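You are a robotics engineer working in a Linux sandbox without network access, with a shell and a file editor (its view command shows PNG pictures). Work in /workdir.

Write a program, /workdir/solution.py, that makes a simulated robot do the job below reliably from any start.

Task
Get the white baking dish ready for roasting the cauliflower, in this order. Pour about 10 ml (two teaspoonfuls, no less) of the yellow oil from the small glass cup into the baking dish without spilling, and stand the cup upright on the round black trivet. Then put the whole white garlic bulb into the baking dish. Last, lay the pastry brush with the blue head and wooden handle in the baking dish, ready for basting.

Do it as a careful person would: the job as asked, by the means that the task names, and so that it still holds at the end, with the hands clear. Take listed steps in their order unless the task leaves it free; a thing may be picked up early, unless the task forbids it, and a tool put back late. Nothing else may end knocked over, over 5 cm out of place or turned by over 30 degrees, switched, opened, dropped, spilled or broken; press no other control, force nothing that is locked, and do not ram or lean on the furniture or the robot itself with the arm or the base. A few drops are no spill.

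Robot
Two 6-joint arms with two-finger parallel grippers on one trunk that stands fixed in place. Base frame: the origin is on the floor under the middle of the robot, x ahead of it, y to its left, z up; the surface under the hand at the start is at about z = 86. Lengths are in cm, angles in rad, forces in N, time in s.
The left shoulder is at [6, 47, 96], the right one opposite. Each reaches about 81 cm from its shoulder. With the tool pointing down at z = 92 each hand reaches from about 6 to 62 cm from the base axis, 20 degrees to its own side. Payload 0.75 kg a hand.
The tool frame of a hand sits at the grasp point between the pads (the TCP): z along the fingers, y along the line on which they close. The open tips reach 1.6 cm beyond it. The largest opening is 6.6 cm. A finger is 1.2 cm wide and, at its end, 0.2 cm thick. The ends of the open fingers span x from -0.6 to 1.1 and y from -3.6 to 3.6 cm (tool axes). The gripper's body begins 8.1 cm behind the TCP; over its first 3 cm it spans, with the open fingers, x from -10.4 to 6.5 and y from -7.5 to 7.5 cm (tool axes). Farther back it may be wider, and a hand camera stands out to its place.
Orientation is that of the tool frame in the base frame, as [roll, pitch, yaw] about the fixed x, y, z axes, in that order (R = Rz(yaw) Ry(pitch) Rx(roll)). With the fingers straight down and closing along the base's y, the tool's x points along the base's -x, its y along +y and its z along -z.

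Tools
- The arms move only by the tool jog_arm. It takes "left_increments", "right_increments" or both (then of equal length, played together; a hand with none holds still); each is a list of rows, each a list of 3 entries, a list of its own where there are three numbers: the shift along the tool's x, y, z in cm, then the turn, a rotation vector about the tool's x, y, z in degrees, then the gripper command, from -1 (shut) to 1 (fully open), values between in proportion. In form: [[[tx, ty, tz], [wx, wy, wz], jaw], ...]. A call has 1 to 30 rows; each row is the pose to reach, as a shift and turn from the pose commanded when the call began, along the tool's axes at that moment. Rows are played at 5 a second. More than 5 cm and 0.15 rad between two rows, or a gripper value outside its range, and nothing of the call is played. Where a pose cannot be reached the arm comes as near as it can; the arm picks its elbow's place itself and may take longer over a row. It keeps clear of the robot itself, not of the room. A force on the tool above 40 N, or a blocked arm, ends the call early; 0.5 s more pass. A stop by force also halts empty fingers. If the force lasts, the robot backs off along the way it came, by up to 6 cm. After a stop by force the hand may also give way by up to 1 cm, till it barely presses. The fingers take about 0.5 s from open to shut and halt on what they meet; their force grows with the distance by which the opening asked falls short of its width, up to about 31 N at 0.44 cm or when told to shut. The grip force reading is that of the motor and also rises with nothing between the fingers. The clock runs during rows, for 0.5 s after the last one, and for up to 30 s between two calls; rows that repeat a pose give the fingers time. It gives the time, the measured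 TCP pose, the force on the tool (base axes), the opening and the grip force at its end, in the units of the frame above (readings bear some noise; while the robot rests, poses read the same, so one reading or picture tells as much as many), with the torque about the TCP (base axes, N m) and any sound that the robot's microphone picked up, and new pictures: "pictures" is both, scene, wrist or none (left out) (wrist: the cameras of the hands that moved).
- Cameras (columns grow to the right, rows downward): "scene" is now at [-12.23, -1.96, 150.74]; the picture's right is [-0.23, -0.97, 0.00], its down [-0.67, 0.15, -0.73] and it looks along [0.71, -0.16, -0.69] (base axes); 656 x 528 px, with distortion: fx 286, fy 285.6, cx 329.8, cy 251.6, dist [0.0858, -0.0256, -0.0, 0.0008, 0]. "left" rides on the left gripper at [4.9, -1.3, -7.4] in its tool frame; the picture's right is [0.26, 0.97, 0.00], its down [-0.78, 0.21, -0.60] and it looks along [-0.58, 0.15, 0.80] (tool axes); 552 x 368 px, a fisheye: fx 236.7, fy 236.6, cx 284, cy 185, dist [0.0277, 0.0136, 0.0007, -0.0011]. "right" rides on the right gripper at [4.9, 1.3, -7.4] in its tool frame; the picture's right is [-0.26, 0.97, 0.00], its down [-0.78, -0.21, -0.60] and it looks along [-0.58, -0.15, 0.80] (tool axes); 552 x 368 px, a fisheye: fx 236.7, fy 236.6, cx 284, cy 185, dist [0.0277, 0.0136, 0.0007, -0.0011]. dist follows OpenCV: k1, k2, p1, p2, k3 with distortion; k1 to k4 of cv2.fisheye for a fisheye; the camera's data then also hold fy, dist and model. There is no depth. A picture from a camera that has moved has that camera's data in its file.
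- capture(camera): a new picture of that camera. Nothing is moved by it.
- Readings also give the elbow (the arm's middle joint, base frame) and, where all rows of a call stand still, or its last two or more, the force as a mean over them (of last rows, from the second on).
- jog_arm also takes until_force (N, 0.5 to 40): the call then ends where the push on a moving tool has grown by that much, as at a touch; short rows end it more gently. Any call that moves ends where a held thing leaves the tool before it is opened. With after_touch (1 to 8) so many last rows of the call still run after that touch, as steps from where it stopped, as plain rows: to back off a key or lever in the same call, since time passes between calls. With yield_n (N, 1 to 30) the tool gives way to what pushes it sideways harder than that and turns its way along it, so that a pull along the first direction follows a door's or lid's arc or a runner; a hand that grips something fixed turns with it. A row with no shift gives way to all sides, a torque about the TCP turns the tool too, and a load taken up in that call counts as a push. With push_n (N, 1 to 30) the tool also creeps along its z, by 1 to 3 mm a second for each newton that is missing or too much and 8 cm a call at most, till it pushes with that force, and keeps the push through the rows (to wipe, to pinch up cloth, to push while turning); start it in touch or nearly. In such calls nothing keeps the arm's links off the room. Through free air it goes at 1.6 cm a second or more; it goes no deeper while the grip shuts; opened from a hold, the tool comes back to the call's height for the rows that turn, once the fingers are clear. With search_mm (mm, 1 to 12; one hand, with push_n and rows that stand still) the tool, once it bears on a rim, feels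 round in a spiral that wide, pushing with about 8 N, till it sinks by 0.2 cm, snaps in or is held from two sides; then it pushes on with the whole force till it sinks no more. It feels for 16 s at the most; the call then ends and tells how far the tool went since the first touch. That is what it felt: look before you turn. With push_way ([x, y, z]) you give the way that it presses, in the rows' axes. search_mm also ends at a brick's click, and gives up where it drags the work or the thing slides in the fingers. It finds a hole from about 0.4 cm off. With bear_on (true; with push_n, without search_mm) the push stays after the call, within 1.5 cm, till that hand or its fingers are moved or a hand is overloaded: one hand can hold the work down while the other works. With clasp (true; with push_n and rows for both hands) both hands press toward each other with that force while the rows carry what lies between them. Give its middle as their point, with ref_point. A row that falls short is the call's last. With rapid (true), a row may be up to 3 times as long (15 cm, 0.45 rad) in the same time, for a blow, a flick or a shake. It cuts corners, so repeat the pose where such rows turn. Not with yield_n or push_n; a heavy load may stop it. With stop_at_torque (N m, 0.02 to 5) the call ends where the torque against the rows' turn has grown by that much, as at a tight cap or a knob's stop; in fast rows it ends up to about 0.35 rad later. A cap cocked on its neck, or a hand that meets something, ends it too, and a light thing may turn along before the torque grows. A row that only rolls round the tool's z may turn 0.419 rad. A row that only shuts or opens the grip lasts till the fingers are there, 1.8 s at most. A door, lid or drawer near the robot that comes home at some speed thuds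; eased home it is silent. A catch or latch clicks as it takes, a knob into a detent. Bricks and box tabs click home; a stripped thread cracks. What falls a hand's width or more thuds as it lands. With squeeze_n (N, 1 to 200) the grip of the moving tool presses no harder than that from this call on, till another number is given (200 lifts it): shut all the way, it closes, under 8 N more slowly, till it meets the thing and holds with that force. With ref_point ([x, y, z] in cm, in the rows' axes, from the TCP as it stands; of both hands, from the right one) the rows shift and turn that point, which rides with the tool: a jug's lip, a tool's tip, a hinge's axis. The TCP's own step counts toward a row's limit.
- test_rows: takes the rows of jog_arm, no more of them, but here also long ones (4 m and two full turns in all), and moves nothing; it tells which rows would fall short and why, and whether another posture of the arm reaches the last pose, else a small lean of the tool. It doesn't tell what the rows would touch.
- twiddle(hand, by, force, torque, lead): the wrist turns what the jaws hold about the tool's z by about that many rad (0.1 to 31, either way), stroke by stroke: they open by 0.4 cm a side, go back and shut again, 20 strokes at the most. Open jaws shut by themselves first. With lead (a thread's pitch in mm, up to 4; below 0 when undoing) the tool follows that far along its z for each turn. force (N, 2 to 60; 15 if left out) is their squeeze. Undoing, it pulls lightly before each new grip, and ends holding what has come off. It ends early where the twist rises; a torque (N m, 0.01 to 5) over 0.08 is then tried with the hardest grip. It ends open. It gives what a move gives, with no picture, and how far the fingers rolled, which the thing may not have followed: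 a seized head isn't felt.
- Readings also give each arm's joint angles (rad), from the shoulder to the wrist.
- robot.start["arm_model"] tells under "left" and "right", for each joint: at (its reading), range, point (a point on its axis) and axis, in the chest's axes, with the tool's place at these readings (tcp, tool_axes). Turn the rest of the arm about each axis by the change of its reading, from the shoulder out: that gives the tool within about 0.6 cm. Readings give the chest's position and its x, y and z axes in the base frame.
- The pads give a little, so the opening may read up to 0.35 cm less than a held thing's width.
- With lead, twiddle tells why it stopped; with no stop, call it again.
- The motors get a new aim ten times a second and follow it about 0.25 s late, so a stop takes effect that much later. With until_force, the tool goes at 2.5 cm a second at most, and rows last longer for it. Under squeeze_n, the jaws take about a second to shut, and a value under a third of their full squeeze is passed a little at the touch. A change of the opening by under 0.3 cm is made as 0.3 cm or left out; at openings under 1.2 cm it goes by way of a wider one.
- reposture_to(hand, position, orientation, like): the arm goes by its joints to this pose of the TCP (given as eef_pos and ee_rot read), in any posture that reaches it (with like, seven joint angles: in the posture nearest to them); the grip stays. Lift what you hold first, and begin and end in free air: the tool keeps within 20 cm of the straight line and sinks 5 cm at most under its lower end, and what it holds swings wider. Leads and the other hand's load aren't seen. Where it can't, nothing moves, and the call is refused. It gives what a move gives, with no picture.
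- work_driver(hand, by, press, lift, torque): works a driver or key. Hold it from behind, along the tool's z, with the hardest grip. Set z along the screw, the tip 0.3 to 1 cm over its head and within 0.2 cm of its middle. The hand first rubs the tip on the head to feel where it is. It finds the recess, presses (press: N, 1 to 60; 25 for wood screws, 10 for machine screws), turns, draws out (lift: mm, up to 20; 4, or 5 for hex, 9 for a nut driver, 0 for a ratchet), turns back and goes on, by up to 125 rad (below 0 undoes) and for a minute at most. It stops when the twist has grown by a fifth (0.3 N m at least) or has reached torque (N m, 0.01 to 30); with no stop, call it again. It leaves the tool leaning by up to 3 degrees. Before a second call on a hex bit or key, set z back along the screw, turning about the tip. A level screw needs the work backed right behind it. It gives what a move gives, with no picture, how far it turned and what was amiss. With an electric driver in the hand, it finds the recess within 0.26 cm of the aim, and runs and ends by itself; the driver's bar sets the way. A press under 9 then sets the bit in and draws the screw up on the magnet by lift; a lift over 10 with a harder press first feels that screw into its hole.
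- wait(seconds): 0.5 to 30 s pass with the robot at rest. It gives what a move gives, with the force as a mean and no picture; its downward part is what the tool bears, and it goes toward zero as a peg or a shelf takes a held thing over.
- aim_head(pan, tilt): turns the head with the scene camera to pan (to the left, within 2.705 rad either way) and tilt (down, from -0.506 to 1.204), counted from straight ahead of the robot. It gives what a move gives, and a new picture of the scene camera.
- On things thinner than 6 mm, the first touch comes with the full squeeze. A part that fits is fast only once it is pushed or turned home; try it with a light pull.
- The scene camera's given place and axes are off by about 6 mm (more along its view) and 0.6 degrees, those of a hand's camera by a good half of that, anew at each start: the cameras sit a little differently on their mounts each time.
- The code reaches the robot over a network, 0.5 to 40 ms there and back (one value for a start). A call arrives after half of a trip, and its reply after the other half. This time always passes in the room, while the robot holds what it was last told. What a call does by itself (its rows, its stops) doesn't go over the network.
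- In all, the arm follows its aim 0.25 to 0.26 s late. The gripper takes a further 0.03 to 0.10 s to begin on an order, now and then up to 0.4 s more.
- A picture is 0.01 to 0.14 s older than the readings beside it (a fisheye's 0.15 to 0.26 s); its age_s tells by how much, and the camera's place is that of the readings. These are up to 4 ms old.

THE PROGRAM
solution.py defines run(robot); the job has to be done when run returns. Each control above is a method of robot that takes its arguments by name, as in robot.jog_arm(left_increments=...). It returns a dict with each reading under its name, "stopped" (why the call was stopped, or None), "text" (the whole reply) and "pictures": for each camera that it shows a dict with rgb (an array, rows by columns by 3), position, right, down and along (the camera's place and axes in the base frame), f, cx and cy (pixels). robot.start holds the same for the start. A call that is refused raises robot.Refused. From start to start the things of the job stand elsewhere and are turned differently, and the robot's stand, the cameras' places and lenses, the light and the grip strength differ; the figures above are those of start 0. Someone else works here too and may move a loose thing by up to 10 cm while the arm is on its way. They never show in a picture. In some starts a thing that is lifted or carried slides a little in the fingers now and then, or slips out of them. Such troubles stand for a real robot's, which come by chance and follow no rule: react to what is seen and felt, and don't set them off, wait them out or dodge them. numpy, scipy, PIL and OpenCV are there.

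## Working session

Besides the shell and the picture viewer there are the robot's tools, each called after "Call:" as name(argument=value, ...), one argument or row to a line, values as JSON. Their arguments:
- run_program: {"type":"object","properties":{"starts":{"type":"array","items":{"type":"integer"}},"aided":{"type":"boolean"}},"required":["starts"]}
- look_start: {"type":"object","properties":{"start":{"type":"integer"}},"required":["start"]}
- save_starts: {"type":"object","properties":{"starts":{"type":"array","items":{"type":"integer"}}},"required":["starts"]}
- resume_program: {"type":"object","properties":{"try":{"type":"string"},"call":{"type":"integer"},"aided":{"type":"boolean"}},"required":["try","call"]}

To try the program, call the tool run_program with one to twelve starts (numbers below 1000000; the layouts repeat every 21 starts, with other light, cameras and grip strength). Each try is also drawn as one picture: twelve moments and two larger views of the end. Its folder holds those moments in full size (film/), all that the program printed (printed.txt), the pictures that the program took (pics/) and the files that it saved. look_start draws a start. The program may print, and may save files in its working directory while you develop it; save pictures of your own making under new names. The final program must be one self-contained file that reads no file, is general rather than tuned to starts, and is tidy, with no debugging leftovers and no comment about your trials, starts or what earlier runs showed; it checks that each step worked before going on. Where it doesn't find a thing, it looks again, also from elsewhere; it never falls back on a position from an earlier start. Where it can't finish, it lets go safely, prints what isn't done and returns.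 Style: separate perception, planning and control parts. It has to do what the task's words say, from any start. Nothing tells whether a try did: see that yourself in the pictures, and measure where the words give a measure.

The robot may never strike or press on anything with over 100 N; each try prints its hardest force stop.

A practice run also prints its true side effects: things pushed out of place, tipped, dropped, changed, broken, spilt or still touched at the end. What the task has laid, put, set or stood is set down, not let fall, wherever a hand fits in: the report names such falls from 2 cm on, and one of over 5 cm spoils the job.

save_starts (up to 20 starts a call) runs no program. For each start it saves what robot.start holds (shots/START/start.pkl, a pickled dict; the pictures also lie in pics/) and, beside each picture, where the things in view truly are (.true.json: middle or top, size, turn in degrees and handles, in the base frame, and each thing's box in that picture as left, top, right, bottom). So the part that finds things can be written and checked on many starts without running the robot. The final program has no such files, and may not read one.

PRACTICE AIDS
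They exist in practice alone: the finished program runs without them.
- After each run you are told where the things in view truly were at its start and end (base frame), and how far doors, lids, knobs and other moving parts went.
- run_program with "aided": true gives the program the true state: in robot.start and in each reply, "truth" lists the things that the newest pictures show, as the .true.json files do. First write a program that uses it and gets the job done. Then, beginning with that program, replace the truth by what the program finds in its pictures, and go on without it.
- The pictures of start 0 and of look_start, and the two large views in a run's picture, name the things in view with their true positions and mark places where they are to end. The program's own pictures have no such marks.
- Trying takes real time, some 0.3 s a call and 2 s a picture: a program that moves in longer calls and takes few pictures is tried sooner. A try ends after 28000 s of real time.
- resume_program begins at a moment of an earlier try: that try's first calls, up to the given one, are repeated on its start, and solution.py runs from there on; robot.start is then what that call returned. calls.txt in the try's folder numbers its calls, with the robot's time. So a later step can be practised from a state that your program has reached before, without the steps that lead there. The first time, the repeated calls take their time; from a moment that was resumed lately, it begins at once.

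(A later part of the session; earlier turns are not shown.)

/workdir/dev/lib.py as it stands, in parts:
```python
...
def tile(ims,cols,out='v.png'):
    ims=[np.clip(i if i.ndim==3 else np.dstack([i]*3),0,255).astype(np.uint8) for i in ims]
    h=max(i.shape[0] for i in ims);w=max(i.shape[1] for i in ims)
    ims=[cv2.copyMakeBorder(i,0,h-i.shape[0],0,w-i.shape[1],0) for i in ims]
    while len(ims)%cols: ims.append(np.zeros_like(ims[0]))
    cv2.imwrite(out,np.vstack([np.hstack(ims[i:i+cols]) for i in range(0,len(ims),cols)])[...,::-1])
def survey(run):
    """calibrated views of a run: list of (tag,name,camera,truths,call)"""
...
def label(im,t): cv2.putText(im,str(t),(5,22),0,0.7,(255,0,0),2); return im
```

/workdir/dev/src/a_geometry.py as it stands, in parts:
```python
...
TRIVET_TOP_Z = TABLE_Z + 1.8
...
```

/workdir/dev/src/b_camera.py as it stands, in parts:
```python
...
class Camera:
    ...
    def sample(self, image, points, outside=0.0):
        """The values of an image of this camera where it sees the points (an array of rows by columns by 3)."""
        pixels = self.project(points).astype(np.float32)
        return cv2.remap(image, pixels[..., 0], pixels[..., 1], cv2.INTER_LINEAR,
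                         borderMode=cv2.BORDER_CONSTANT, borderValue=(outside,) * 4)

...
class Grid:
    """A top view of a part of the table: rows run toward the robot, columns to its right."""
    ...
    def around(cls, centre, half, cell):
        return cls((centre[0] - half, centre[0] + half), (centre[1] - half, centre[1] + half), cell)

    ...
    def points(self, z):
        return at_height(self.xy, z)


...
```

```bash
cd /workdir/dev; cat src/d_planning.py src/e_control.py
```

```text
# ======================================================================================
# Planning
# ======================================================================================

CARRY_Z = DISH_RIM_Z + 2.0  # of the underside of what is carried
HAND_OUTLINE = np.array([[x, y * side, z] for side in (1, -1) for x, y, z in (
    (0.5, 3.6, 1.6), (0.5, 4.8, -2.5), (0.5, 6.2, -5.5), (2.0, 7.5, -8.1),
    (6.5, 3.5, -8.1), (6.5, 3.5, -11.0), (-10.4, 1.0, -8.1), (-10.4, 1.0, -11.0))])
HAND_BALLS = np.array([[0, 0, -2.5, 3.0], [-1, 0, -9, 8.0], [0, 0, -16, 6.0], [0, 0, -23, 6.0]])  # middle, radius
LEFT_EYE = np.array([4.9, -1.3, -7.4])
PUDDLE_SPOT, GARLIC_SPOT, BRUSH_SPOT = (-4.4, 2.8), (5.8, 3.4), (0.0, -4.4)  # in the dish's frame, or mirrored
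PINCH_BEARING, PINCH_DEPTH = 25.0, 0.6
POURING_TILTS = (25, 50, 70)


@dataclass
class Obstacle:
    """An upright block: a rectangular core, widened all round by a radius."""
    pose: Pose
    core: tuple
    radius: float
    top: float

    def distance(self, points):
        flat = np.abs(self.pose.inverse().place(points)[:, :2])
        sideways = np.linalg.norm(np.maximum(flat - self.core, 0), axis=1) - self.radius
        return np.maximum(sideways, points[:, 2] - self.top).min()


def dish_obstacle(dish):
    return Obstacle(dish, (DISH_HALF_SPAN - 4, DISH_HALF_SIZE[1] - 4), 4, DISH_RIM_Z)


def round_obstacle(place, radius, top):
    return Obstacle(lying_at(place, 0), (0, 0), radius, top)


def crowding(tool, obstacles):
    """A cost for a hand that comes close to other things."""
    gap = min((obstacle.distance(tool.place(HAND_OUTLINE)) for obstacle in obstacles), default=math.inf)
    return max(0.0, 2.2 - gap) ** 2


def strain(kinematics, poses, joints=None):
    """A cost for going straight through the poses; infinite if the arm cannot."""
    joints, worst = kinematics.posture(poses[0]) if joints is None else joints, 0.0
    for first, second in zip(poses, poses[1:]):
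        distance, angle = first.gap(second)
        count = math.ceil(max(distance / 6, angle / 0.25, 1))
        for k in range(count):
            last = joints
            joints = None if last is None else kinematics.inverse(first.toward(second, (k + 1) / count), last)
            if joints is None or np.abs(joints - last).max() > 0.9:
                return math.inf
            elbow, wrist = joints[2], abs(joints[4])
            shortfalls = 0.85 - elbow, elbow - 2.4, 0.4 - wrist, (abs(joints[5]) - 2.6) / 2
            worst = max(worst, 10 * np.maximum(shortfalls, 0).sum())
    return worst


def cheapest(options, cost, what):
    """Of (fixed cost, option) pairs, the option with the least fixed and further cost."""
    best, least = None, math.inf
    for fixed, option in sorted(options, key=lambda pair: pair[0]):
        total = fixed + cost(option) if fixed < least else math.inf
        if total < least:
            best, least = option, total
    if best is None:
        raise Setback(f"{what} is out of reach")
    return best


def downward(yaw, lean=0.0, roll=0.0):
    """Tool axes with the fingers down, leaning toward the yaw and rolled about that direction."""
    return turn("z", yaw) @ turn("x", roll) @ turn("y", -lean) @ FINGERS_DOWN


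def raised(tool, height):
    return tool.shifted(height * UP)


def levelled(tool, held):
    """The tool turned such that what it holds is upright."""
    axis = (tool @ held).axes[:, 2]
    swing = np.cross(axis, UP)
    return Pose(tool.position, rotation(swing * math.acos(min(axis[2], 1.0)) / (np.linalg.norm(swing) + 1e-9)) @ tool.axes)


def outlook(kinematics, reach, inward, z, lean=0.0, spin=0.0, roll=0.0):
    """A pose over the table, counted from the shoulder and mirrored for the left arm."""
    side = -np.sign(kinematics.shoulder[1])
    return Pose(at_height(kinematics.shoulder + reach * heading(side * inward), z),
                downward(side * inward, lean, side * roll) @ turn("z", side * spin))


def cup_outlook(kinematics, place):
    yaw = bearing(place - kinematics.shoulder)
    return Pose(at_height(place - 11 * heading(yaw), TABLE_Z + 13), downward(yaw, 35))


def top_outlook(kinematics, place):
    yaw = bearing(place - kinematics.shoulder)
    back = max(0.0, apart(place, kinematics.shoulder) - 46)
    return Pose(at_height(place - back * heading(yaw), TABLE_Z + 15), downward(yaw, min(30.0, 3 * back)))


def spot_in(dish, corner, spot):
    """A spot on the dish's floor, mirrored by the corner's signs."""
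    return at_height(dish.place([*np.multiply(corner, spot), 0]), DISH_FLOOR_Z)


def pinch_pose(cup, lean, short):
    """The tool astride the cup's wall on its y side; the fingers may stay short of where the wall runs along them."""
    slope = math.radians(lean)
    behind = PINCH_DEPTH * math.tan(slope) + 1.1 / math.cos(slope)
    ahead = 1.6 * math.sin(slope) + 0.6 * math.cos(slope)
    wall = (CUP_RIM_RADIUS + math.sqrt(CUP_RIM_RADIUS ** 2 - (short + (behind + ahead) / 2) ** 2)) / 2
    down_the_wall = -turn("x", -CUP_WALL_SLANT)[:, 2]
    return cup @ Pose([(behind - ahead) / 2 - short, wall, 0.1] + PINCH_DEPTH * down_the_wall,
                      downward(0, lean, -CUP_WALL_SLANT))


def plan_pinch(kinematics, rim):
    """The tool's pose for pinching the cup's wall, and the cup's pose (y toward that wall) once it is pinched."""
    options = []
    for lean, (offset, short) in product(range(20, 58, 2), ((PINCH_BEARING, 0.0), (20, 0.6), (16, 1.2))):
        cup = lying_at(rim, bearing(rim - kinematics.shoulder) + offset, rim[2])
        tool = pinch_pose(cup, lean, short)
        drawn_in = cup.shifted(tool.position - pinch_pose(cup, lean, 0.0).position)
        options.append((((lean - 20) / 20) ** 2 + 0.6 * short ** 2, (tool, drawn_in)))

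    def cost(option):
        tool = option[0]
        stooping = max(0.0, TABLE_Z + 3.6 - tool.place(HAND_OUTLINE[HAND_OUTLINE[:, 2] < -8])[:, 2].min())
        return strain(kinematics, [before_pinch(tool), tool]) + 0.8 * stooping

    return cheapest(options, cost, "the cup")


def before_pinch(tool):
    return raised(tool.shifted(-3 * tool.axes[:, 2]), 3)


def inside_dish(dish, points):
    """How far points lie inside the dish's outline, counted up to the radius of its corners."""
    flat = np.abs(dish.inverse().place(points)[..., :2]) - DISH_HALF_SIZE + DISH_CORNER_RADIUS
    return DISH_CORNER_RADIUS - np.linalg.norm(np.maximum(flat, 0), axis=-1)


@dataclass
class Pour:
    """A way to tip the cup with its lip low over one spot in the dish; from higher up the oil does not all stay there."""
    dish: Pose
    corner: tuple
    yaw: float  # where the fingers point
    twist: float  # how far the lip lies ahead of the wall that is opposite the pinch

    @property
    def spot(self):
        return spot_in(self.dish, self.corner, PUDDLE_SPOT)

    def tool(self, held, tilt, least_z=DISH_FLOOR_Z + 1.9):
        """The lowest pose at this tilt that keeps the cup and the hand above least_z and off the dish's walls."""
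        tipped = turn("z", self.yaw + self.twist) @ turn("x", tilt)
        cup = Pose(self.spot + CUP_RADIUS * tipped[:, 1], tipped @ turn("z", -self.twist))
        tool = cup @ held.inverse()
        points = np.r_[cup.place(cup_surface()), tool.place(HAND_OUTLINE)]
        floors = np.interp(inside_dish(self.dish, points), [2.0, 3.7], [DISH_RIM_Z + 0.8, DISH_FLOOR_Z])
        return raised(tool, (np.maximum(floors, least_z) - points[:, 2]).max())

    def hover(self, held):
        """The pose with the cup upright over the dish, and out of the way of a look at the puddle."""
        return self.tool(held, 0, CARRY_Z).shifted(-6 * heading(self.yaw))

    def lip_height(self, held, tilt):
        return (self.tool(held, tilt) @ held).position[2] - CUP_RADIUS * math.sin(math.radians(tilt)) - DISH_FLOOR_Z

    def hidden_share(self, held, eye):
        """How much of the full puddle's edge the cup, the hand and the dish's wall hide from an eye."""
        tool, edge = self.tool(held, POURING_TILTS[1]), self.spot + circle(4.7, 24)
        rays = (eye - edge) / np.linalg.norm(eye - edge, axis=1, keepdims=True)
        middles = np.r_[tool.place(HAND_BALLS[:, :3]), (tool @ held).place([[0, 0, -1.5]])]
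        misses = np.linalg.norm(np.cross(middles[:, None] - edge, rays), axis=-1)
        over_wall = edge + rays * (DISH_RIM_Z - DISH_FLOOR_Z) / rays[:, 2:]
        return ((misses < np.r_[HAND_BALLS[:, 3], CUP_RADIUS][:, None]).any(0) | (inside_dish(self.dish, over_wall) < 1)).mean()


def watching_pose(spot, yaw, dip=42.0, distance=29.0):
    """The left tool's pose from which its camera sees the spot just beside the open fingers."""
    axes = downward(yaw, 72 - dip)
    eye = spot - distance * (math.cos(math.radians(dip)) * heading(yaw) - math.sin(math.radians(dip)) * UP)
    return Pose(eye - axes @ LEFT_EYE, axes)


def plan_pour(kinematics, joints, held, dish, corners):
    """A low pour that the left hand can watch, and that leaves room for the garlic and the brush within reach."""
    right, left, options = kinematics["right"], kinematics["left"], []
    for corner, offset, twist in product(corners, range(-30, 61, 15), (0, 20, 40, 60)):
        pour = Pour(dish, corner, bearing(dish.position - right.shoulder) + offset, twist)
        eye = watching_pose(pour.spot, bearing(pour.spot - left.shoulder)).place(LEFT_EYE)
        later = apart(spot_in(dish, corner, BRUSH_SPOT), left.shoulder), apart(spot_in(dish, corner, GARLIC_SPOT), right.shoulder)
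        height = np.mean([pour.lip_height(held, tilt) for tilt in (42, 52, 62)])
        options.append((2 * height + 3 * pour.hidden_share(held, eye) + np.maximum(np.subtract(later, 52), 0).sum() / 8
                        + abs(offset - 15) / 90 + twist / 120, pour))

    def cost(pour):
        tools = [pour.hover(held)] + [pour.tool(held, tilt) for tilt in POURING_TILTS]
        return strain(right, [right.forward(joints)] + tools, joints)

    return cheapest(options, cost, "the dish")


def plan_watch(kinematics, pour, held):
    """The left tool's pose for watching the puddle, well away from the other hand."""
    pouring = [pour.hover(held)] + [pour.tool(held, tilt) for tilt in POURING_TILTS]
    facing, options = bearing(pour.spot - kinematics.shoulder), []
    for offset, dip, distance in product(range(-45, 46, 15), (38, 46, 54), (26, 30, 34, 38)):
        watch = watching_pose(pour.spot, facing + offset, dip, distance)
        gap = min((np.linalg.norm(watch.place(HAND_BALLS[:, :3])[:, None] - tool.place(HAND_BALLS[:, :3]), axis=-1)
                   - HAND_BALLS[:, 3, None] - HAND_BALLS[:, 3]).min() for tool in pouring)
        options.append((4 * pour.hidden_share(held, watch.place(LEFT_EYE)) + max(0.0, 6 - gap) + distance / 25
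                        + abs(offset) / 120, watch))
    return cheapest(options, lambda watch: strain(kinematics, [watch, watch]), "a view of the dish")


def plan_set_down(kinematics, joints, held, goals, obstacles, lift, what):
    """Of (fixed cost, pose) pairs for the held thing, the one that suits the arm best."""
    here = kinematics.forward(joints)

    def cost(goal):
        tool = goal @ held.inverse()
        return strain(kinematics, [here, raised(tool, lift), tool], joints) + crowding(tool, obstacles)

    return cheapest(goals, cost, what)


def any_heading(kinematics, held, place, best_offset=0.0):
    """Poses at a place for a round thing; the cheapest has the hand pointing away from the shoulder."""
    facing = bearing(place - kinematics.shoulder) + best_offset - bearing(held.inverse().axes[:, 1]) + 90
    return [(abs(offset) / 90, Pose(place, turn("z", facing + offset))) for offset in range(-120, 121, 15)]


def brush_goals(dish, place):
    """Poses along the dish's length; rolling the brush a little lets the arm reach farther."""
    return [(abs(roll) / 24, Pose(place, dish.axes @ turn("z", flip) @ turn("x", roll)))
            for flip in (0, 180) for roll in (0, 8, -8, 16, -16, 24, -24)]


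def garlic_grips(kinematics, garlic):
    facing = bearing(garlic.position - kinematics.shoulder)
    return [(abs(offset) / 90 + lean / 25, Pose(garlic.position + 2.4 * UP, downward(facing + offset, lean)))
            for offset in range(-90, 91, 15) for lean in (0, 10, 20, 30)]


def brush_grips(kinematics, brush):
    facing, grips = bearing(brush.position - kinematics.shoulder), []
    for flip, lean in product((0, 180), (0, 10, -10, 20, -20, 30, -30)):
        yaw = bearing(brush.axes[:, 0]) + flip
        tips = 1.6 * math.cos(math.radians(lean)) + 0.9 * math.sin(math.radians(abs(lean)))
        along = 1.0 - 1.2 * math.sin(math.radians(lean)) * (1 if flip == 0 else -1)
        grips.append((abs(wrapped(yaw - facing)) / 180 + abs(lean) / 25,
                      Pose(brush.place([along, 0, tips + 0.15]), downward(yaw, lean))))
    return grips


def plan_grip(kinematics, thing, grips, goals_for, obstacles, what):
    """The tool's pose for taking a thing, such that it can also be set down at one of its goals."""
    lift = CARRY_Z - TABLE_Z

    def cost(tool):
        held, taking = tool.inverse() @ thing, strain(kinematics, [raised(tool, lift), tool])
        if taking == math.inf:
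            return taking
        ends = [(fixed, goal @ held.inverse()) for fixed, goal in goals_for(held) if fixed < 1.1]
        setting = math.inf
        for fixed, end in sorted(ends, key=lambda pair: pair[0]):
            if fixed < setting:
                setting = min(setting, fixed + strain(kinematics, [raised(end, lift), end]))
        return taking + setting + crowding(tool, obstacles)

    return cheapest(grips, cost, what)


# ======================================================================================
# Control
# ======================================================================================

OPEN, HALF_OPEN, SHUT = 1.0, 0.15, -1.0


def eased(rows):
    """The shares of a way that takes so many rows at full pace, with a gentle start and end."""
    count = math.ceil(rows) + (2 if rows > 1 else 1)
    speeds = np.minimum(np.minimum(np.arange(count) + 1, count - np.arange(count)), 3)
    return np.cumsum(speeds) / speeds.sum()


@dataclass
class Hold:
    held: Pose  # of the thing, in the tool frame
    origin: Pose  # of the tool, where it took the thing
    least_opening: float


class Link:
    """The robot with its latest readings and its calibration."""

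    def __init__(self, robot):
        self.robot, self.readings = robot, dict(robot.start)
        self.kinematics = {hand: Kinematics(robot.start, hand) for hand in ("right", "left")}
        self.calibration = Calibration(self.kinematics)

    def call(self, control, **arguments):
        try:
            reply = getattr(self.robot, control)(**arguments)
        except self.robot.Refused as refusal:
            raise Setback(f"the robot refused {control}: {refusal}") from refusal
        self.readings.update(reply)
        return reply

    def joint_readings(self, hand):
        return np.array(self.readings[hand + "_joint angles"], float)[JOINTS]

    def look(self, name):
        """A new picture, with the camera's true place."""
        camera = Camera(self.call("capture", camera=name)["pictures"][name])
        camera.pose = self.calibration.true_pose(name, camera, None if name == "scene" else self.joint_readings(name))
        return camera


class Arm:
    """Moves one tool to true poses, allowing for the joints' offsets, sag and friction."""

    def __init__(self, link, hand):
        self.link, self.hand, self.kinematics = link, hand, link.kinematics[hand]
        self.command = link.joint_readings(hand)
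        self.sense = np.zeros(6)
        self.learned_lag = np.zeros((3, 6))
        self.jaw = OPEN
        self.hold = None

    @property
    def joints(self):
        return self.link.joint_readings(self.hand) + self.link.calibration.joint_offsets(self.hand)

    @property
    def pose(self):
        return self.kinematics.forward(self.joints)

    @property
    def opening(self):
        return self.link.readings[self.hand + "_gripper_width"]

    def _usual_lag(self, joints, sense):
        """Where each joint comes to rest, relative to its command, after turning in the given sense."""
        tool, points, axes = self.kinematics.chain(joints)
        outward = np.cross(axes[1], UP)
        masses = np.array([points[1] + points[2], points[2] + points[4], points[4] + tool.position]) / 2
        load = np.array([0.8, 0.8, 0.9]) @ ((masses - points[1]) @ outward)
        sag = np.array([0, 0.019 * load - 0.2, -0.1, 0, 0.2, 0])
        friction = np.array([0.2, 0.45 + 0.01 * abs(load), 0.3, 0.3, 0.3, 0.3])
        return np.radians(sag - sense * friction)

    def _commands(self, path):
        here, commands = self.joints, []
        for joints in path:
            turning = np.abs(joints - here) > 0.003
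            self.sense = np.where(turning, np.sign(joints - here), self.sense)
            here = np.where(turning, joints, here)
            lag = self._usual_lag(joints, self.sense) + self.learned_lag[self.sense.astype(int), range(6)]
            commands.append(joints - self.link.calibration.joint_offsets(self.hand) - lag)
        return commands

    def _learn(self, before):
        """Remember the lag of the joints that have just turned."""
        lag = self.link.joint_readings(self.hand) - self.command
        surprise = np.clip(lag - self._usual_lag(self.joints, self.sense), -0.03, 0.03)
        for joint in np.flatnonzero((self.joints - before) * self.sense > -0.002):
            known = self.learned_lag[int(self.sense[joint])]
            known[joint] += 0.6 * (surprise[joint] - known[joint])

    def _send(self, commands, **options):
        """Play joint commands as rows. Gives why the robot stopped early, or None."""
        rows, last = [], self.command
        for command in commands:
            distance, angle = self.kinematics.forward(last).gap(self.kinematics.forward(command))
            count = math.ceil(max(distance / 4.6, angle / 0.135, 1e-6))
            rows += [last + (command - last) * (k + 1) / count for k in range(count)]
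            last = command
        while rows:
            batch, rows = rows[:30], rows[30:]
            origin = self.kinematics.forward(self.command).inverse()
            steps = [origin @ self.kinematics.forward(row) for row in batch]
            increments = [[step.position.tolist(), np.degrees(rotation_vector(step.axes)).tolist(), self.jaw]
                          for step in steps]
            reply = self.link.call("jog_arm", **{self.hand + "_increments": increments}, pictures="none", **options)
            self.command = batch[-1]
            if reply["stopped"]:
                self.command = self.link.joint_readings(self.hand)
                return reply["stopped"]
        return None

    def follow(self, path, hold=2, **options):
        """Go through true joint angles. Gives why the robot stopped early, or None."""
        before, commands = self.joints, self._commands(path)
        stopped = self._send(commands + commands[-1:] * hold, **options)
        if not stopped:
            self._learn(before)
        return stopped

    def _insist(self, plan_path, **options):
        """Follow a path, and plan it anew after a stop: the joints' friction alone can pass for a force."""
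        for _ in range(3):
            stopped = self.follow(plan_path(), **options)
            if self.hold and self.opening < self.hold.least_opening:
                self.hold = None
                raise Setback(f"the {self.hand} hand lost what it held")
            if not stopped:
                return
        raise Setback(f"the {self.hand} arm was stopped: {stopped}")

    def swing_to(self, pose):
        """Go to a pose in free air by the joints."""
        goal = self.kinematics.posture(pose)
        if goal is None:
            raise Setback(f"the {self.hand} arm cannot reach {np.round(pose.position)}")

        def path():
            start, (distance, angle) = self.joints, self.pose.gap(pose)
            rows = max(distance / 3.5, angle / 0.12, np.abs(goal - start).max() / 0.12)
            return [start + (goal - start) * share for share in eased(rows)]

        self._insist(path)

    def move(self, pose, pace=2.5, turn_pace=6.0, **options):
        """Go straight to a pose; the paces are per row."""
        def path():
            start, joints = self.pose, [self.joints]
            distance, angle = start.gap(pose)
            for share in eased(max(distance / pace, math.degrees(angle) / turn_pace)):
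                joints.append(self.kinematics.inverse(start.toward(pose, share), joints[-1]))
                if joints[-1] is None:
                    raise Setback(f"the {self.hand} arm cannot reach {np.round(pose.position)}")
            return joints[1:]

        self._insist(path, **options)

    def settle(self, pose, tolerance, tries=2, **options):
        """Go straight to a pose, then work off what is left of the way."""
        self.move(pose, **options)
        for _ in range(tries):
            if self.pose.gap(pose)[0] > tolerance:
                self.move(pose)

    def set_jaw(self, jaw, **options):
        self.jaw = jaw
        self._send([self.command] * 3, **options)

    def take(self, thing, openings, squeeze):
        """Shut the fingers on a thing with that pose, and check that they stop within the range of openings."""
        self.set_jaw(SHUT, squeeze_n=squeeze)
        if not openings[0] < self.opening < openings[1]:
            raise Setback(f"the {self.hand} hand missed its grip")
        self.hold = Hold(self.pose.inverse() @ thing, self.pose, openings[0])

    def release(self, jaw):
        self.hold = None
        self.set_jaw(jaw)
```

```bash
cd /workdir/dev; cat src/f_job.py harness.py mk.py lib.py; cat x_none.py; cat lay.py tp.py tv.py
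```

```text
# ======================================================================================
# The job
# ======================================================================================

OIL_AIM, OIL_ENOUGH, OIL_LEAST = 12.2, 11.7, 10.7  # ml; over the 10 that are asked for by what the measure can be off
OIL_PER_DEGREE = 0.85
FIRST_TILT, LAST_TILT = 25.0, 90.0
ATTEMPTS = 5
HEAD_PANS, HEAD_TILT = (-0.1, -0.55, 0.35), 0.8
PARKING = {"right": (28, -20, 112), "left": (28, -5, 112)}
OUTLOOKS = {
    "left": [(34, 25, 109), (40, 25, 101, 0, 50), (40, 30, 101, 0, -50), (46, 40, 104, -15),
             (46, 35, 102, 25, 0, 20), (38, 30, 102, 10, 0, -20)],
    "right": [(35, 10, 110), (42, 15, 102, 0, 50), (42, 8, 102, 0, -50), (46, 25, 106, -15), (54, 28, 101, 5),
              (60, 22, 100, 28, 0, -20), (57, 15, 100, 25, 0, 20), (56, 12, 100, 10)]}


class Job:
    def __init__(self, robot):
        self.link = Link(robot)
        self.right, self.left = Arm(self.link, "right"), Arm(self.link, "left")
        self.pan = self.dish = self.trivet = None
        self.corners = list(product((1, -1), repeat=2))  # where in the dish the oil may go; only one once it is chosen

    # ---- looking

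    def park(self, arm):
        pose = outlook(arm.kinematics, *PARKING[arm.hand])
        if arm.pose.gap(pose)[0] > 3:
            arm.swing_to(pose)

    def scene(self, pan=HEAD_PANS[0]):
        if pan != self.pan:
            self.link.call("aim_head", pan=pan, tilt=HEAD_TILT)
            self.pan = pan
        return self.link.look("scene")

    def viewpoints(self, arm=None):
        """Pictures from ever other places; an arm that is free first gets out of the way and then looks too."""
        if arm:
            self.park(arm)
        for pan in HEAD_PANS:
            yield self.scene(pan)
        for numbers in OUTLOOKS[arm.hand] if arm else ():
            arm.swing_to(outlook(arm.kinematics, *numbers))
            yield self.link.look(arm.hand)

    def seek(self, what, find, arm=None):
        for camera in self.viewpoints(arm):
            found = find(camera)
            if found is not None:
                return found
        raise Setback(f"{what} is nowhere to be seen")

    def seek_closely(self, what, guess, closer, find):
        """Look with the right hand's camera at each place that a picture from afar suggests."""
        def confirmed(camera):
            for place in guess(camera)[:2]:
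                pose = closer(self.right.kinematics, place)
                if self.right.kinematics.posture(pose) is not None:
                    self.right.swing_to(pose)
                    found = find(self.link.look("right"), place)
                    if found is not None:
                        return found
            return None

        return self.seek(what, confirmed, self.right)

    def calibrate(self):
        self.park(self.right)
        self.park(self.left)
        views = [("scene", self.scene(), None)]
        for arm in (self.left, self.right):
            for numbers in OUTLOOKS[arm.hand]:
                arm.swing_to(outlook(arm.kinematics, *numbers))
                views.append((arm.hand, self.link.look(arm.hand), self.link.joint_readings(arm.hand)))
            self.park(arm)
        if min(self.link.calibration.fit(views).values()) < 40:
            raise Setback("the cameras' pictures do not agree")

    def locate_dish(self, arm=None):
        """Find the dish anew, without swapping its ends. Tells whether it has been moved."""
        known, self.dish = self.dish, self.seek("the baking dish", find_dish, arm)
        if known is None:
            return True
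        swing = wrapped(bearing(self.dish.axes[:, 0]) - bearing(known.axes[:, 0]), 180)
        self.dish = Pose(self.dish.position, turn("z", swing) @ known.axes)
        return apart(self.dish.position, known.position) > 1.0 or abs(swing) > 5

    def bring_over_dish(self, arm, plan):
        """Carry the held thing to the tool pose that plan() gives; if the dish is moved meanwhile, go back and look."""
        start, doubtful = arm.pose, True
        for _ in range(ATTEMPTS):
            hover, goal = plan()
            arm.settle(hover, 0.5, pace=2.0)
            if not doubtful or not dish_has_moved(self.scene(), self.dish):
                return goal
            arm.move(start, pace=2.0)
            doubtful = self.locate_dish()
        raise Setback("the dish does not stay in its place")

    # ---- the oil

    def take_cup(self):
        arm = self.right
        arm.jaw = HALF_OPEN
        self.locate_dish(arm)
        self.trivet = self.seek("the trivet", find_trivet, arm)
        rim = self.seek_closely("the oil cup", guess_cup_places, cup_outlook, find_cup)
        tool, cup = plan_pinch(arm.kinematics, rim)
        arm.move(before_pinch(tool))
        seen = find_cup(self.link.look("right"), rim)
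        if seen is None or apart(seen, rim) > 1.5:
            raise Setback("the cup is no longer where it was")
        shift = (seen - rim) * [1, 1, 0.5]
        cup, tool = cup.shifted(shift), tool.shifted(shift)
        arm.move(tool.toward(before_pinch(tool), 0.4), pace=1.0)
        arm.settle(tool, 0.3, tries=1, pace=0.7)
        arm.take(cup, (0.08, 1.6), 200)
        arm.move(before_pinch(tool).shifted((CARRY_Z - TABLE_Z - 3) * UP), pace=1.0)
        self.link.look("right")

    def look_at_held_cup(self):
        """Measure how the cup hangs in the fingers; it shows best against the white dish."""
        arm = self.right
        rim = find_held_cup(self.link.look("right"), arm.pose @ arm.hold.held)
        if rim is not None:
            arm.hold.held = arm.pose.inverse() @ rim

    def poured(self, pour):
        """The oil in the dish (ml), as the left hand or else the head sees it."""
        for name in ("left", "scene"):
            volume = measure_puddle(self.link.look(name), pour.spot, self.right.pose @ self.right.hold.held)
            if volume is not None:
                return volume
        raise Setback("the oil in the dish cannot be seen")

    def pour_oil(self):
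        arm = self.right
        self.take_cup()

        def plan():
            pour = plan_pour(self.link.kinematics, arm.joints, arm.hold.held, self.dish, self.corners)
            return pour.hover(arm.hold.held), pour

        pour = self.bring_over_dish(arm, plan)
        self.corners = [pour.corner]
        self.look_at_held_cup()
        self.left.swing_to(plan_watch(self.left.kinematics, pour, arm.hold.held))
        tilt, volume = FIRST_TILT, self.poured(pour)
        while volume < OIL_LEAST:
            if tilt >= LAST_TILT:
                raise Setback(f"the cup gave only {volume:.0f} ml")
            tilt = self.tip_cup(pour, tilt, volume)
            volume = self.poured(pour)
            self.look_at_held_cup()
        print(f"Poured about {volume:.1f} ml.")
        self.park(self.left)

    def tip_cup(self, pour, tilt, volume):
        """Lower the cup into the dish, tip it on from this tilt till the puddle is large enough, and raise it again."""
        arm, held = self.right, self.right.hold.held
        arm.move(pour.tool(held, FIRST_TILT - 8, DISH_RIM_Z + 0.8), turn_pace=4.0)
        arm.move(pour.tool(held, FIRST_TILT), pace=1.0)
        while volume < OIL_ENOUGH and tilt < LAST_TILT:
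            tilt += np.clip((OIL_AIM - volume) / OIL_PER_DEGREE, 1.0, 3.0)
            arm.move(pour.tool(held, tilt), turn_pace=2.0, hold=12)
            volume = max(volume, self.poured(pour))
        arm.move(pour.tool(held, FIRST_TILT), turn_pace=4.0)
        arm.move(pour.tool(held, FIRST_TILT - 8, DISH_RIM_Z + 0.8), pace=1.0)
        arm.move(pour.hover(held), turn_pace=4.0)
        return tilt

    def stand_cup(self):
        arm, lift = self.right, CARRY_Z - TRIVET_TOP_Z
        if not arm.hold:
            self.take_cup()
        obstacles = [dish_obstacle(self.dish)]
        obstacles += [round_obstacle(place, 3.0, TABLE_Z + 5.2) for place in guess_garlic_places(self.scene())[:1]]
        for _ in range(ATTEMPTS):
            goals = any_heading(arm.kinematics, arm.hold.held, self.trivet + CUP_RIM_HEIGHT * UP, PINCH_BEARING)
            goal = plan_set_down(arm.kinematics, arm.joints, arm.hold.held, goals, obstacles, lift, "the trivet")
            arm.move(raised(goal, lift) @ arm.hold.held.inverse(), pace=2.0)
            known, self.trivet = self.trivet, self.seek("the trivet", find_trivet)
            if apart(known, self.trivet) < 2.0:
                break
        arm.move(raised(goal, 1.2) @ arm.hold.held.inverse(), pace=1.2)
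        arm.move(raised(goal, -0.15) @ arm.hold.held.inverse(), pace=0.5)
        arm.release(HALF_OPEN)
        arm.move(before_pinch(arm.pose), pace=1.0)
        find_cup(self.link.look("right"), goal.position, TRIVET_TOP_Z)
        arm.move(raised(arm.pose, 6))
        find_cup(self.link.look("right"), goal.position, TRIVET_TOP_Z)

    # ---- the garlic and the brush

    def lay_in_dish(self, arm, spot, goals_at, jaw):
        lift = CARRY_Z - DISH_FLOOR_Z
        arm.move(raised(arm.hold.origin, CARRY_Z - TABLE_Z), pace=1.2)
        self.link.look(arm.hand)

        def plan():
            goals = goals_at(arm.hold.held, spot_in(self.dish, self.corners[0], spot))
            goal = plan_set_down(arm.kinematics, arm.joints, arm.hold.held, goals, [], lift, "the dish")
            return raised(goal, lift) @ arm.hold.held.inverse(), goal

        tool = self.bring_over_dish(arm, plan) @ arm.hold.held.inverse()
        self.link.look(arm.hand)
        arm.move(raised(tool, 1.5), pace=1.2)
        arm.move(raised(tool, 0.1), pace=0.6)
        arm.release(jaw)
        arm.move(raised(arm.pose, lift + 1), pace=1.2)
        self.link.look(arm.hand)

    def put_garlic(self):
        arm = self.right
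        arm.jaw = OPEN
        self.locate_dish(arm)
        place = self.seek_closely("the garlic", guess_garlic_places, top_outlook, find_garlic)
        garlic = lying_at(place, 0)

        def goals_at(held, spot):
            return any_heading(arm.kinematics, held, spot)

        obstacles = [dish_obstacle(self.dish), round_obstacle(self.trivet, TRIVET_RADIUS, TRIVET_TOP_Z),
                     round_obstacle(self.trivet, CUP_RADIUS, TRIVET_TOP_Z + CUP_HEIGHT)]
        tool = plan_grip(arm.kinematics, garlic, garlic_grips(arm.kinematics, garlic),
                         lambda held: goals_at(held, spot_in(self.dish, self.corners[0], GARLIC_SPOT)), obstacles, "the garlic")
        arm.move(raised(tool, 6))
        seen = find_garlic(self.link.look("right"), place)
        if seen is None or apart(seen, place) > 1.5:
            raise Setback("the garlic is no longer where it was")
        garlic, tool = garlic.shifted(seen - place), tool.shifted(seen - place)
        arm.settle(raised(tool, 3), 0.25, pace=1.2)
        arm.move(tool, pace=0.8)
        arm.take(garlic, (4.0, 6.3), 20)
        self.lay_in_dish(arm, GARLIC_SPOT, goals_at, OPEN)
        self.park(arm)

    def lay_brush(self):
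        arm = self.left
        arm.jaw = HALF_OPEN
        self.locate_dish(arm)
        brush = self.seek("the brush", find_brush, arm)

        def goals_at(held, spot):
            return brush_goals(self.dish, spot)

        tool = plan_grip(arm.kinematics, brush, brush_grips(arm.kinematics, brush),
                         lambda held: goals_at(held, spot_in(self.dish, self.corners[0], BRUSH_SPOT)),
                         [dish_obstacle(self.dish)], "the brush")
        arm.swing_to(raised(tool, 12))
        arm.move(raised(tool, 6))
        seen = find_brush(self.link.look("left"), brush.position)
        if seen is None or apart(seen.position, brush.position) > 2.5:
            raise Setback("the brush is no longer where it was")
        tool = seen @ brush.inverse() @ tool
        arm.settle(raised(tool, 2), 0.25, pace=1.2)
        arm.settle(tool, 0.25, tries=1, pace=0.6)
        arm.take(seen, (0.7, 3.0), 200)
        self.lay_in_dish(arm, BRUSH_SPOT, goals_at, -0.1)
        self.park(arm)
        self.scene()

    # ---- setbacks

    def let_go(self, arm):
        """Put back what the hand holds, open it and lift it clear."""
        if arm.hold:
            origin = arm.hold.origin
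            above, upright = raised(origin, CARRY_Z - TABLE_Z), levelled(arm.pose, arm.hold.held)
            arm.move(raised(upright, above.position[2] - upright.position[2]), pace=1.2, turn_pace=4.0)
            arm.move(above, pace=2.0)
            arm.move(origin, pace=0.8)
        if arm.jaw == SHUT:
            arm.release(OPEN if arm.opening > 2.5 else HALF_OPEN)
        if arm.pose.position[2] < TABLE_Z + 12:
            arm.move(raised(arm.pose, TABLE_Z + 13 - arm.pose.position[2]), pace=1.2)

    def clear_hands(self):
        for arm in (self.left, self.right):
            self.let_go(arm)
            self.park(arm)

    def persist(self, step):
        """Try a step till it works, each time after a setback with the hands cleared. Tells whether it did."""
        for attempt in range(ATTEMPTS):
            try:
                if attempt:
                    self.clear_hands()
                step()
                return True
            except Setback as setback:
                print(f"Setback: {setback}.")
        return False


def run(robot):
    job = Job(robot)
    steps = {"calibrate the cameras": job.calibrate,
             "pour the oil into the dish": job.pour_oil,
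             "stand the cup on the trivet": job.stand_cup,
             "put the garlic into the dish": job.put_garlic,
             "lay the brush in the dish": job.lay_brush}
    for index, step in enumerate(steps.values()):
        if not job.persist(step):
            job.persist(job.clear_hands)
            print("Not done: " + "; ".join(list(steps)[index:]) + ".")
            return
    print("Done.")

# ---- development harness (not part of the final program)
import pickle, time, sys
LOG=open('log.txt','w')
np.set_printoptions(precision=2,suppress=True,linewidth=220)
def say(*a): print(*a,file=LOG,flush=True)
TRUTH={}
class Recorder:
    def __init__(s,robot):
        s._r=robot; s.start=robot.start; s.Refused=robot.Refused; s.f=open('rec.pkl','wb'); s.n=0; s.tag=''; s.last=robot.start
        s.put('start',{},robot.start)
    def put(s,name,kw,rep):
        f=sys._getframe(2); st=[]
        while f: st.append(f.f_code.co_name); f=f.f_back
        tag='cal' if 'calibrate' in st else s.tag or '/'.join(x for x in st[::-1] if x in vars(Job) and x not in ('persist','scene'))
        TRUTH.update({t['name']:t for t in rep.get('truth',[])})
        pickle.dump((s.n,name,tag,{k:v for k,v in kw.items() if 'increments' not in k},rep),s.f); s.f.flush()
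    def __getattr__(s,name):
        def f(**kw):
            rep=getattr(s._r,name)(**kw); s.n+=1; s.last=rep; s.put(name,kw,rep)
            if rep.get('stopped'): say('STOPPED',s.n,rep['stopped'])
            if 'sound' in rep.get('text','').lower() or 'thud' in rep.get('text','').lower(): say('SOUND',s.n,[l for l in rep['text'].split('\n') if 'sound' in l.lower() or 'thud' in l.lower()])
            return rep
        return f
def truth(rep,name):
    for t in rep.get('truth',[]):
        if t['name']==name: return t
MOVES=open('moves.pkl','wb')
_follow=Arm.follow
def follow(s,path,*a,**kw):
    b=s.joints; r=_follow(s,path,*a,**kw); g=s.kinematics.forward(path[-1]); p=s.pose; L=s.link.readings; h=s.hand
    say(f"#{s.link.robot.n} t{L['time_s']} {h[0]}",g.position.round(1),'err',(p.position-g.position).round(1),np.degrees(rotation_vector(p.axes@g.axes.T)).round(),'q',s.joints[2:].round(1),'w',s.opening,r or '')
    pickle.dump((h,b,s.joints,path[-1],s.link.joint_readings(h)-s.command,s.sense,s.jaw),MOVES); MOVES.flush()
    return r
Arm.follow=follow
def show(v):
    if isinstance(v,Pose): return f"{v.position} yaw {bearing(v.axes[:,0]):.0f} tilt {math.degrees(math.acos(np.clip(v.axes[2,2],-1,1))):.1f}"
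    if isinstance(v,(tuple,list)): return '('+', '.join(show(x) for x in v[:3])+')'
    return f'{v:.2f}' if isinstance(v,float) else str(v)
FINDS=open('finds.pkl','wb'); QUAL=[]
_climb=climb
def climb(*a,**k):
    r=_climb(*a,**k); QUAL.append(r[1]); return r
def logged(name,thing):
    if name not in globals(): return
    f=globals()[name]
    def g(*a,**k):
        QUAL.clear(); t0=time.time(); r=f(*a,**k); t=TRUTH.get(thing)
        cams=a[0] if isinstance(a[0],list) else [a[0]]
        say('   ',name,'w' if cams[0].fisheye else 's',show(r),f'q{max(QUAL,default=0):.2f} {time.time()-t0:.1f}s','| true',t and (t['centre'],t.get('yaw'),t.get('tilt')),'cup '+show(a[2]) if name=='measure_puddle' else '')
        pickle.dump((name,REC.n,[c.pose.position for c in cams],[c.pose.axes for c in cams],[(x.position,x.axes) if isinstance(x,Pose) else x for x in a[1:]],(r.position,r.axes) if isinstance(r,Pose) else r),FINDS); FINDS.flush()
        return r
    globals()[name]=g
for _n,_t in dict(find_dish='baking dish',find_trivet='trivet',find_cup='glass oil cup',find_held_cup='glass oil cup',measure_puddle='glass oil cup',find_garlic='garlic bulb',find_brush='pastry brush',find_garlic_in_dish='garlic bulb',find_held_brush='pastry brush',dish_has_moved='baking dish').items(): logged(_n,_t)
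_take=Arm.take
def take(s,*a):
    try: _take(s,*a)
    finally: say('    take',s.opening,s.link.readings[s.hand+'_grip_force'])
Arm.take=take
_fit=Calibration.fit
def fit(s,v):
    t=time.time(); r=_fit(s,v); say('cal',r,round(time.time()-t),np.degrees(s.values[:6]),np.degrees(s.values[12:18])); np.save('cal.npy',s.values); return r
Calibration.fit=fit
_print=print
def print(*a,**k):
    _print(*a,**k)
    if 'file' not in k: _print('PRINT',*a,file=LOG,flush=True)
_run=run
def run(robot):
    global REC
    REC=Recorder(robot); (globals().get('experiment') or _run)(REC)
import sys,glob
src=''.join(open(f).read() for f in sorted(glob.glob('/workdir/dev/src/*.py')))
if len(sys.argv)>1: src+=open('/workdir/dev/harness.py').read()+''.join(open('/workdir/dev/'+f).read() for f in sys.argv[1:])
open('/workdir/solution.py','w').write(src)
import glob,pickle,sys,time,json,os
for _f in sorted(glob.glob('/workdir/dev/src/*.py')): exec(compile(open(_f).read(),_f,'exec'))
np.set_printoptions(precision=2,suppress=True,linewidth=200)
def records(run,name='rec.pkl'):
    f=open(f'/workdir/runs/{run}/{name}','rb'); out=[]
    while True:
        try: out.append(pickle.load(f))
        except (EOFError,pickle.UnpicklingError): return out
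def truth(rep,name):
    for t in rep.get('truth',[]):
        if t['name']==name: return t
def viewof(rep,name):
    return name,Camera(rep['pictures'][name]),None if name=='scene' else np.array(rep[name+'_joint angles'])[JOINTS]
def tile(ims,cols,out='v.png'):
    ims=[np.clip(i if i.ndim==3 else np.dstack([i]*3),0,255).astype(np.uint8) for i in ims]
    h=max(i.shape[0] for i in ims);w=max(i.shape[1] for i in ims)
    ims=[cv2.copyMakeBorder(i,0,h-i.shape[0],0,w-i.shape[1],0) for i in ims]
    while len(ims)%cols: ims.append(np.zeros_like(ims[0]))
    cv2.imwrite(out,np.vstack([np.hstack(ims[i:i+cols]) for i in range(0,len(ims),cols)])[...,::-1])
def survey(run):
    """calibrated views of a run: list of (tag,name,camera,truths,call)"""
    R=records(run); st=R[0][4]; K={h:Kinematics(st,h) for h in ('right','left')}; cal=Calibration(K)
    caps=[];last={}
    for n,name,tag,kw,rep in R:
        last={**last,**rep}
        if name=='capture': caps.append((n,tag,kw['camera'],last))
    f=f'/workdir/runs/{run}/cal.npy'
    if os.path.exists(f): cal.values=np.load(f)
    else:
        print(run,cal.fit([viewof(rep,c) for n,tag,c,rep in caps if tag=='cal'])); np.save(f,cal.values)
    out=[];T={}
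    for n,tag,c,rep in caps:
        v=viewof(rep,c); v[1].pose=cal.true_pose(*v); T={**T,**{t['name']:t for t in rep.get('truth',[])}}
        if c!='scene': v[1].tool=K[c].forward(v[2]+cal.joint_offsets(c))
        out.append((tag,c,v[1],T,n))
    return out
def runs(pat): return sorted((os.path.basename(d) for d in glob.glob('/workdir/runs/'+pat)),key=lambda r:(r[:3],int(r.split('start')[1])))
def finds(run):
    return records(run,'finds.pkl')
def dots(im,c,pts,col=(255,0,0),s=1):
    for u in c.project(pts): cv2.circle(im,(int(u[0]*s),int(u[1]*s)),1,col,-1)
def label(im,t): cv2.putText(im,str(t),(5,22),0,0.7,(255,0,0),2); return im
from lib import *
def layout(s):
    T={}
    for f in glob.glob(f'/workdir/shots/{s}/pics/*.true.json'):
        for t in json.load(open(f))['things']: T[t['name']]=t
    st=pickle.load(open(f'/workdir/shots/{s}/start.pkl','rb'))
    return T,{h:Kinematics(st,h) for h in ('right','left')}
from lay import *
for s in range(21):
    T,K=layout(s); k=K['right']; t0=time.time()
    rim=at_height(T['glass oil cup']['centre'],90.3); rim+=0.5*heading(bearing(rim-k.shoulder)); d=T['baking dish']; dish=lying_at(d['centre'],d['yaw'])
    tool,cup=plan_pinch(k,rim); q=k.posture(tool); held=tool.inverse()@cup
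    lean=math.degrees(math.asin(np.dot(tool.axes[:,2],cup.axes[:,0])))
    up=raised(tool.shifted(-2.6*heading(bearing(rim-k.shoulder))),7.5)
    p=plan_pour(K,k.posture(up),held,dish,list(product((1,-1),repeat=2))); w=plan_watch(K['left'],p,held)
    print(s,'d %.1f lean %.0f short %.1f q3 %.2f low %.1f'%(apart(rim,k.shoulder),lean,apart(cup.position,rim),q[2],tool.place(HAND_OUTLINE)[:,2][[4,12]].min()),'| dish %d'%d['yaw'],p.corner,'yaw %d tw %d'%(p.yaw,p.twist),'lip',np.array([p.lip_height(held,t) for t in (30,42,52,62,80)]),'q',k.posture(p.tool(held,52))[2:],'hid %.2f'%p.hidden_share(held,w.place(LEFT_EYE)),'eye',w.place(LEFT_EYE)-p.spot,'%.1fs'%(time.time()-t0))
from lib import *
def fitmap(camera, grid):
    down, across = np.gradient(blurred(camera.sample(camera.bright, grid.points(TRIVET_TOP_Z), np.nan), 0.8))
    slope = np.nan_to_num(across + 1j * down)
    grain = (slope ** 2 / (np.abs(slope) ** 2 + 0.03 ** 2)).astype(np.complex64)
    kernel = ring_kernel(TRIVET_RADIUS - 1.3, TRIVET_RADIUS + 0.1, grid.cell)
    span = np.arange(len(kernel)) - len(kernel) // 2
    twice = 2 * np.arctan2(span[:, None], span[None])
    ring = sum(cv2.filter2D(part.copy(), -1, kernel * wave(twice), borderType=cv2.BORDER_CONSTANT)
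               for part, wave in ((grain.real, np.cos), (grain.imag, np.sin)))
    bars = np.hypot(*(ring_mean(part, 0, TRIVET_RADIUS - 1.5, grid.cell) for part in (grain.real, grain.imag)))
    return np.sqrt(np.maximum(ring, 0) * bars)
for r in runs('02[6-9]_*'):
    S=survey(r); P=[f[1] for f in finds(r) if f[0]=='find_trivet']; out=[]
    for tag,name,c,T,n in S:
        if name=='scene' and (n in P[:3] or tag=='stand_cup'):
            g=search_grid(None,0,0.25); m=fitmap(c,g); d=np.hypot(*(g.xy-T['trivet']['centre'][:2]).transpose(2,0,1))
            out.append(f'{n}: {m[d<2].max():.2f}/{m[(d>3.5)&(d<12)].max():.2f}/{m[d>12].max():.2f}')
    print(r,'  '.join(out[:4]))
```

```bash
cd /workdir/dev; ls ../runs | tail -20; ls ../runs/027_start2; python tv.py
```

```text
024_start15
025_start15
026_start0
026_start14
026_start15
026_start18
026_start3
026_start9
027_start1
027_start10
027_start11
027_start12
027_start13
027_start16
027_start2
027_start4
027_start5
027_start6
027_start7
027_start8
cal.npy
calls.txt
film
film.png
finds.pkl
log.txt
moves.pkl
pics
printed.txt
rec.pkl
solution.py
026_start0 36: 0.61/0.52/0.30  85: 0.63/0.54/0.30  89: 0.51/0.49/0.30
026_start3 36: 0.62/0.43/0.31  87: 0.43/0.25/0.31  91: 0.50/0.41/0.28
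026_start9 36: 0.63/0.42/0.28  85: 0.39/0.32/0.28  89: 0.57/0.45/0.28
026_start14 36: 0.61/0.49/0.26  109: 0.27/0.22/0.27  113: 0.48/0.46/0.26
026_start15 36: 0.62/0.50/0.35  80: 0.61/0.50/0.36  84: 0.48/0.45/0.32
026_start18 36: 0.61/0.45/0.27  91: 0.44/0.26/0.27  95: 0.55/0.42/0.27
027_start1 36: 0.58/0.42/0.31  84: 0.18/0.16/0.31  86: 0.48/0.39/0.27
027_start2 36: 0.43/0.27/0.38  86: 0.36/0.25/0.38  88: 0.30/0.21/0.37  90: 0.27/0.20/0.35
027_start4 36: 0.65/0.51/0.38  96: 0.29/0.21/0.39  98: 0.45/0.45/0.38  100: 0.31/0.34/0.38
027_start5 36: 0.62/0.45/0.31  84: 0.45/0.40/0.31  86: 0.47/0.46/0.26
027_start6 36: 0.62/0.51/0.38  82: 0.61/0.51/0.38  84: 0.56/0.49/0.38
027_start7 36: 0.62/0.50/0.32  86: 0.42/0.39/0.32  88: 0.54/0.44/0.29
027_start8 36: 0.63/0.42/0.31  88: 0.26/0.17/0.31  90: 0.56/0.42/0.32
027_start10 36: 0.62/0.43/0.41  88: 0.42/0.29/0.41  90: 0.52/0.42/0.30
027_start11 36: 0.60/0.47/0.36  84: 0.40/0.38/0.36  86: 0.39/0.35/0.35  88: 0.42/0.38/0.35
027_start12 36: 0.59/0.43/0.28  84: 0.61/0.44/0.31  86: 0.49/0.40/0.28
027_start13 36: 0.60/0.41/0.37  88: 0.57/0.46/0.38  90: 0.51/0.39/0.38
027_start16 36: 0.63/0.41/0.39  84: 0.63/0.41/0.39  136: 0.60/0.38/0.39  138: 0.43/0.31/0.39
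```

```bash
cd /workdir/dev; cat > tv2.py <<'E'
from lib import *
ims=[]
for r,ns in (('027_start2',(36,86,88,90)),('027_start4',(36,96,98,100)),('027_start11',(36,84,86,88)),('027_start1',(36,84,86))):
    for tag,name,c,T,n in survey(r):
        if n in ns and name=='scene':
            g=Grid.around(T['trivet']['centre'],22,0.14)
            im=c.sample(c.rgb,g.points(TRIVET_TOP_Z)); ims.append(label(im,f'{r[4:]} {n}'))
tile(ims,4)
E
python tv2.py
```

```text
(no output)
```

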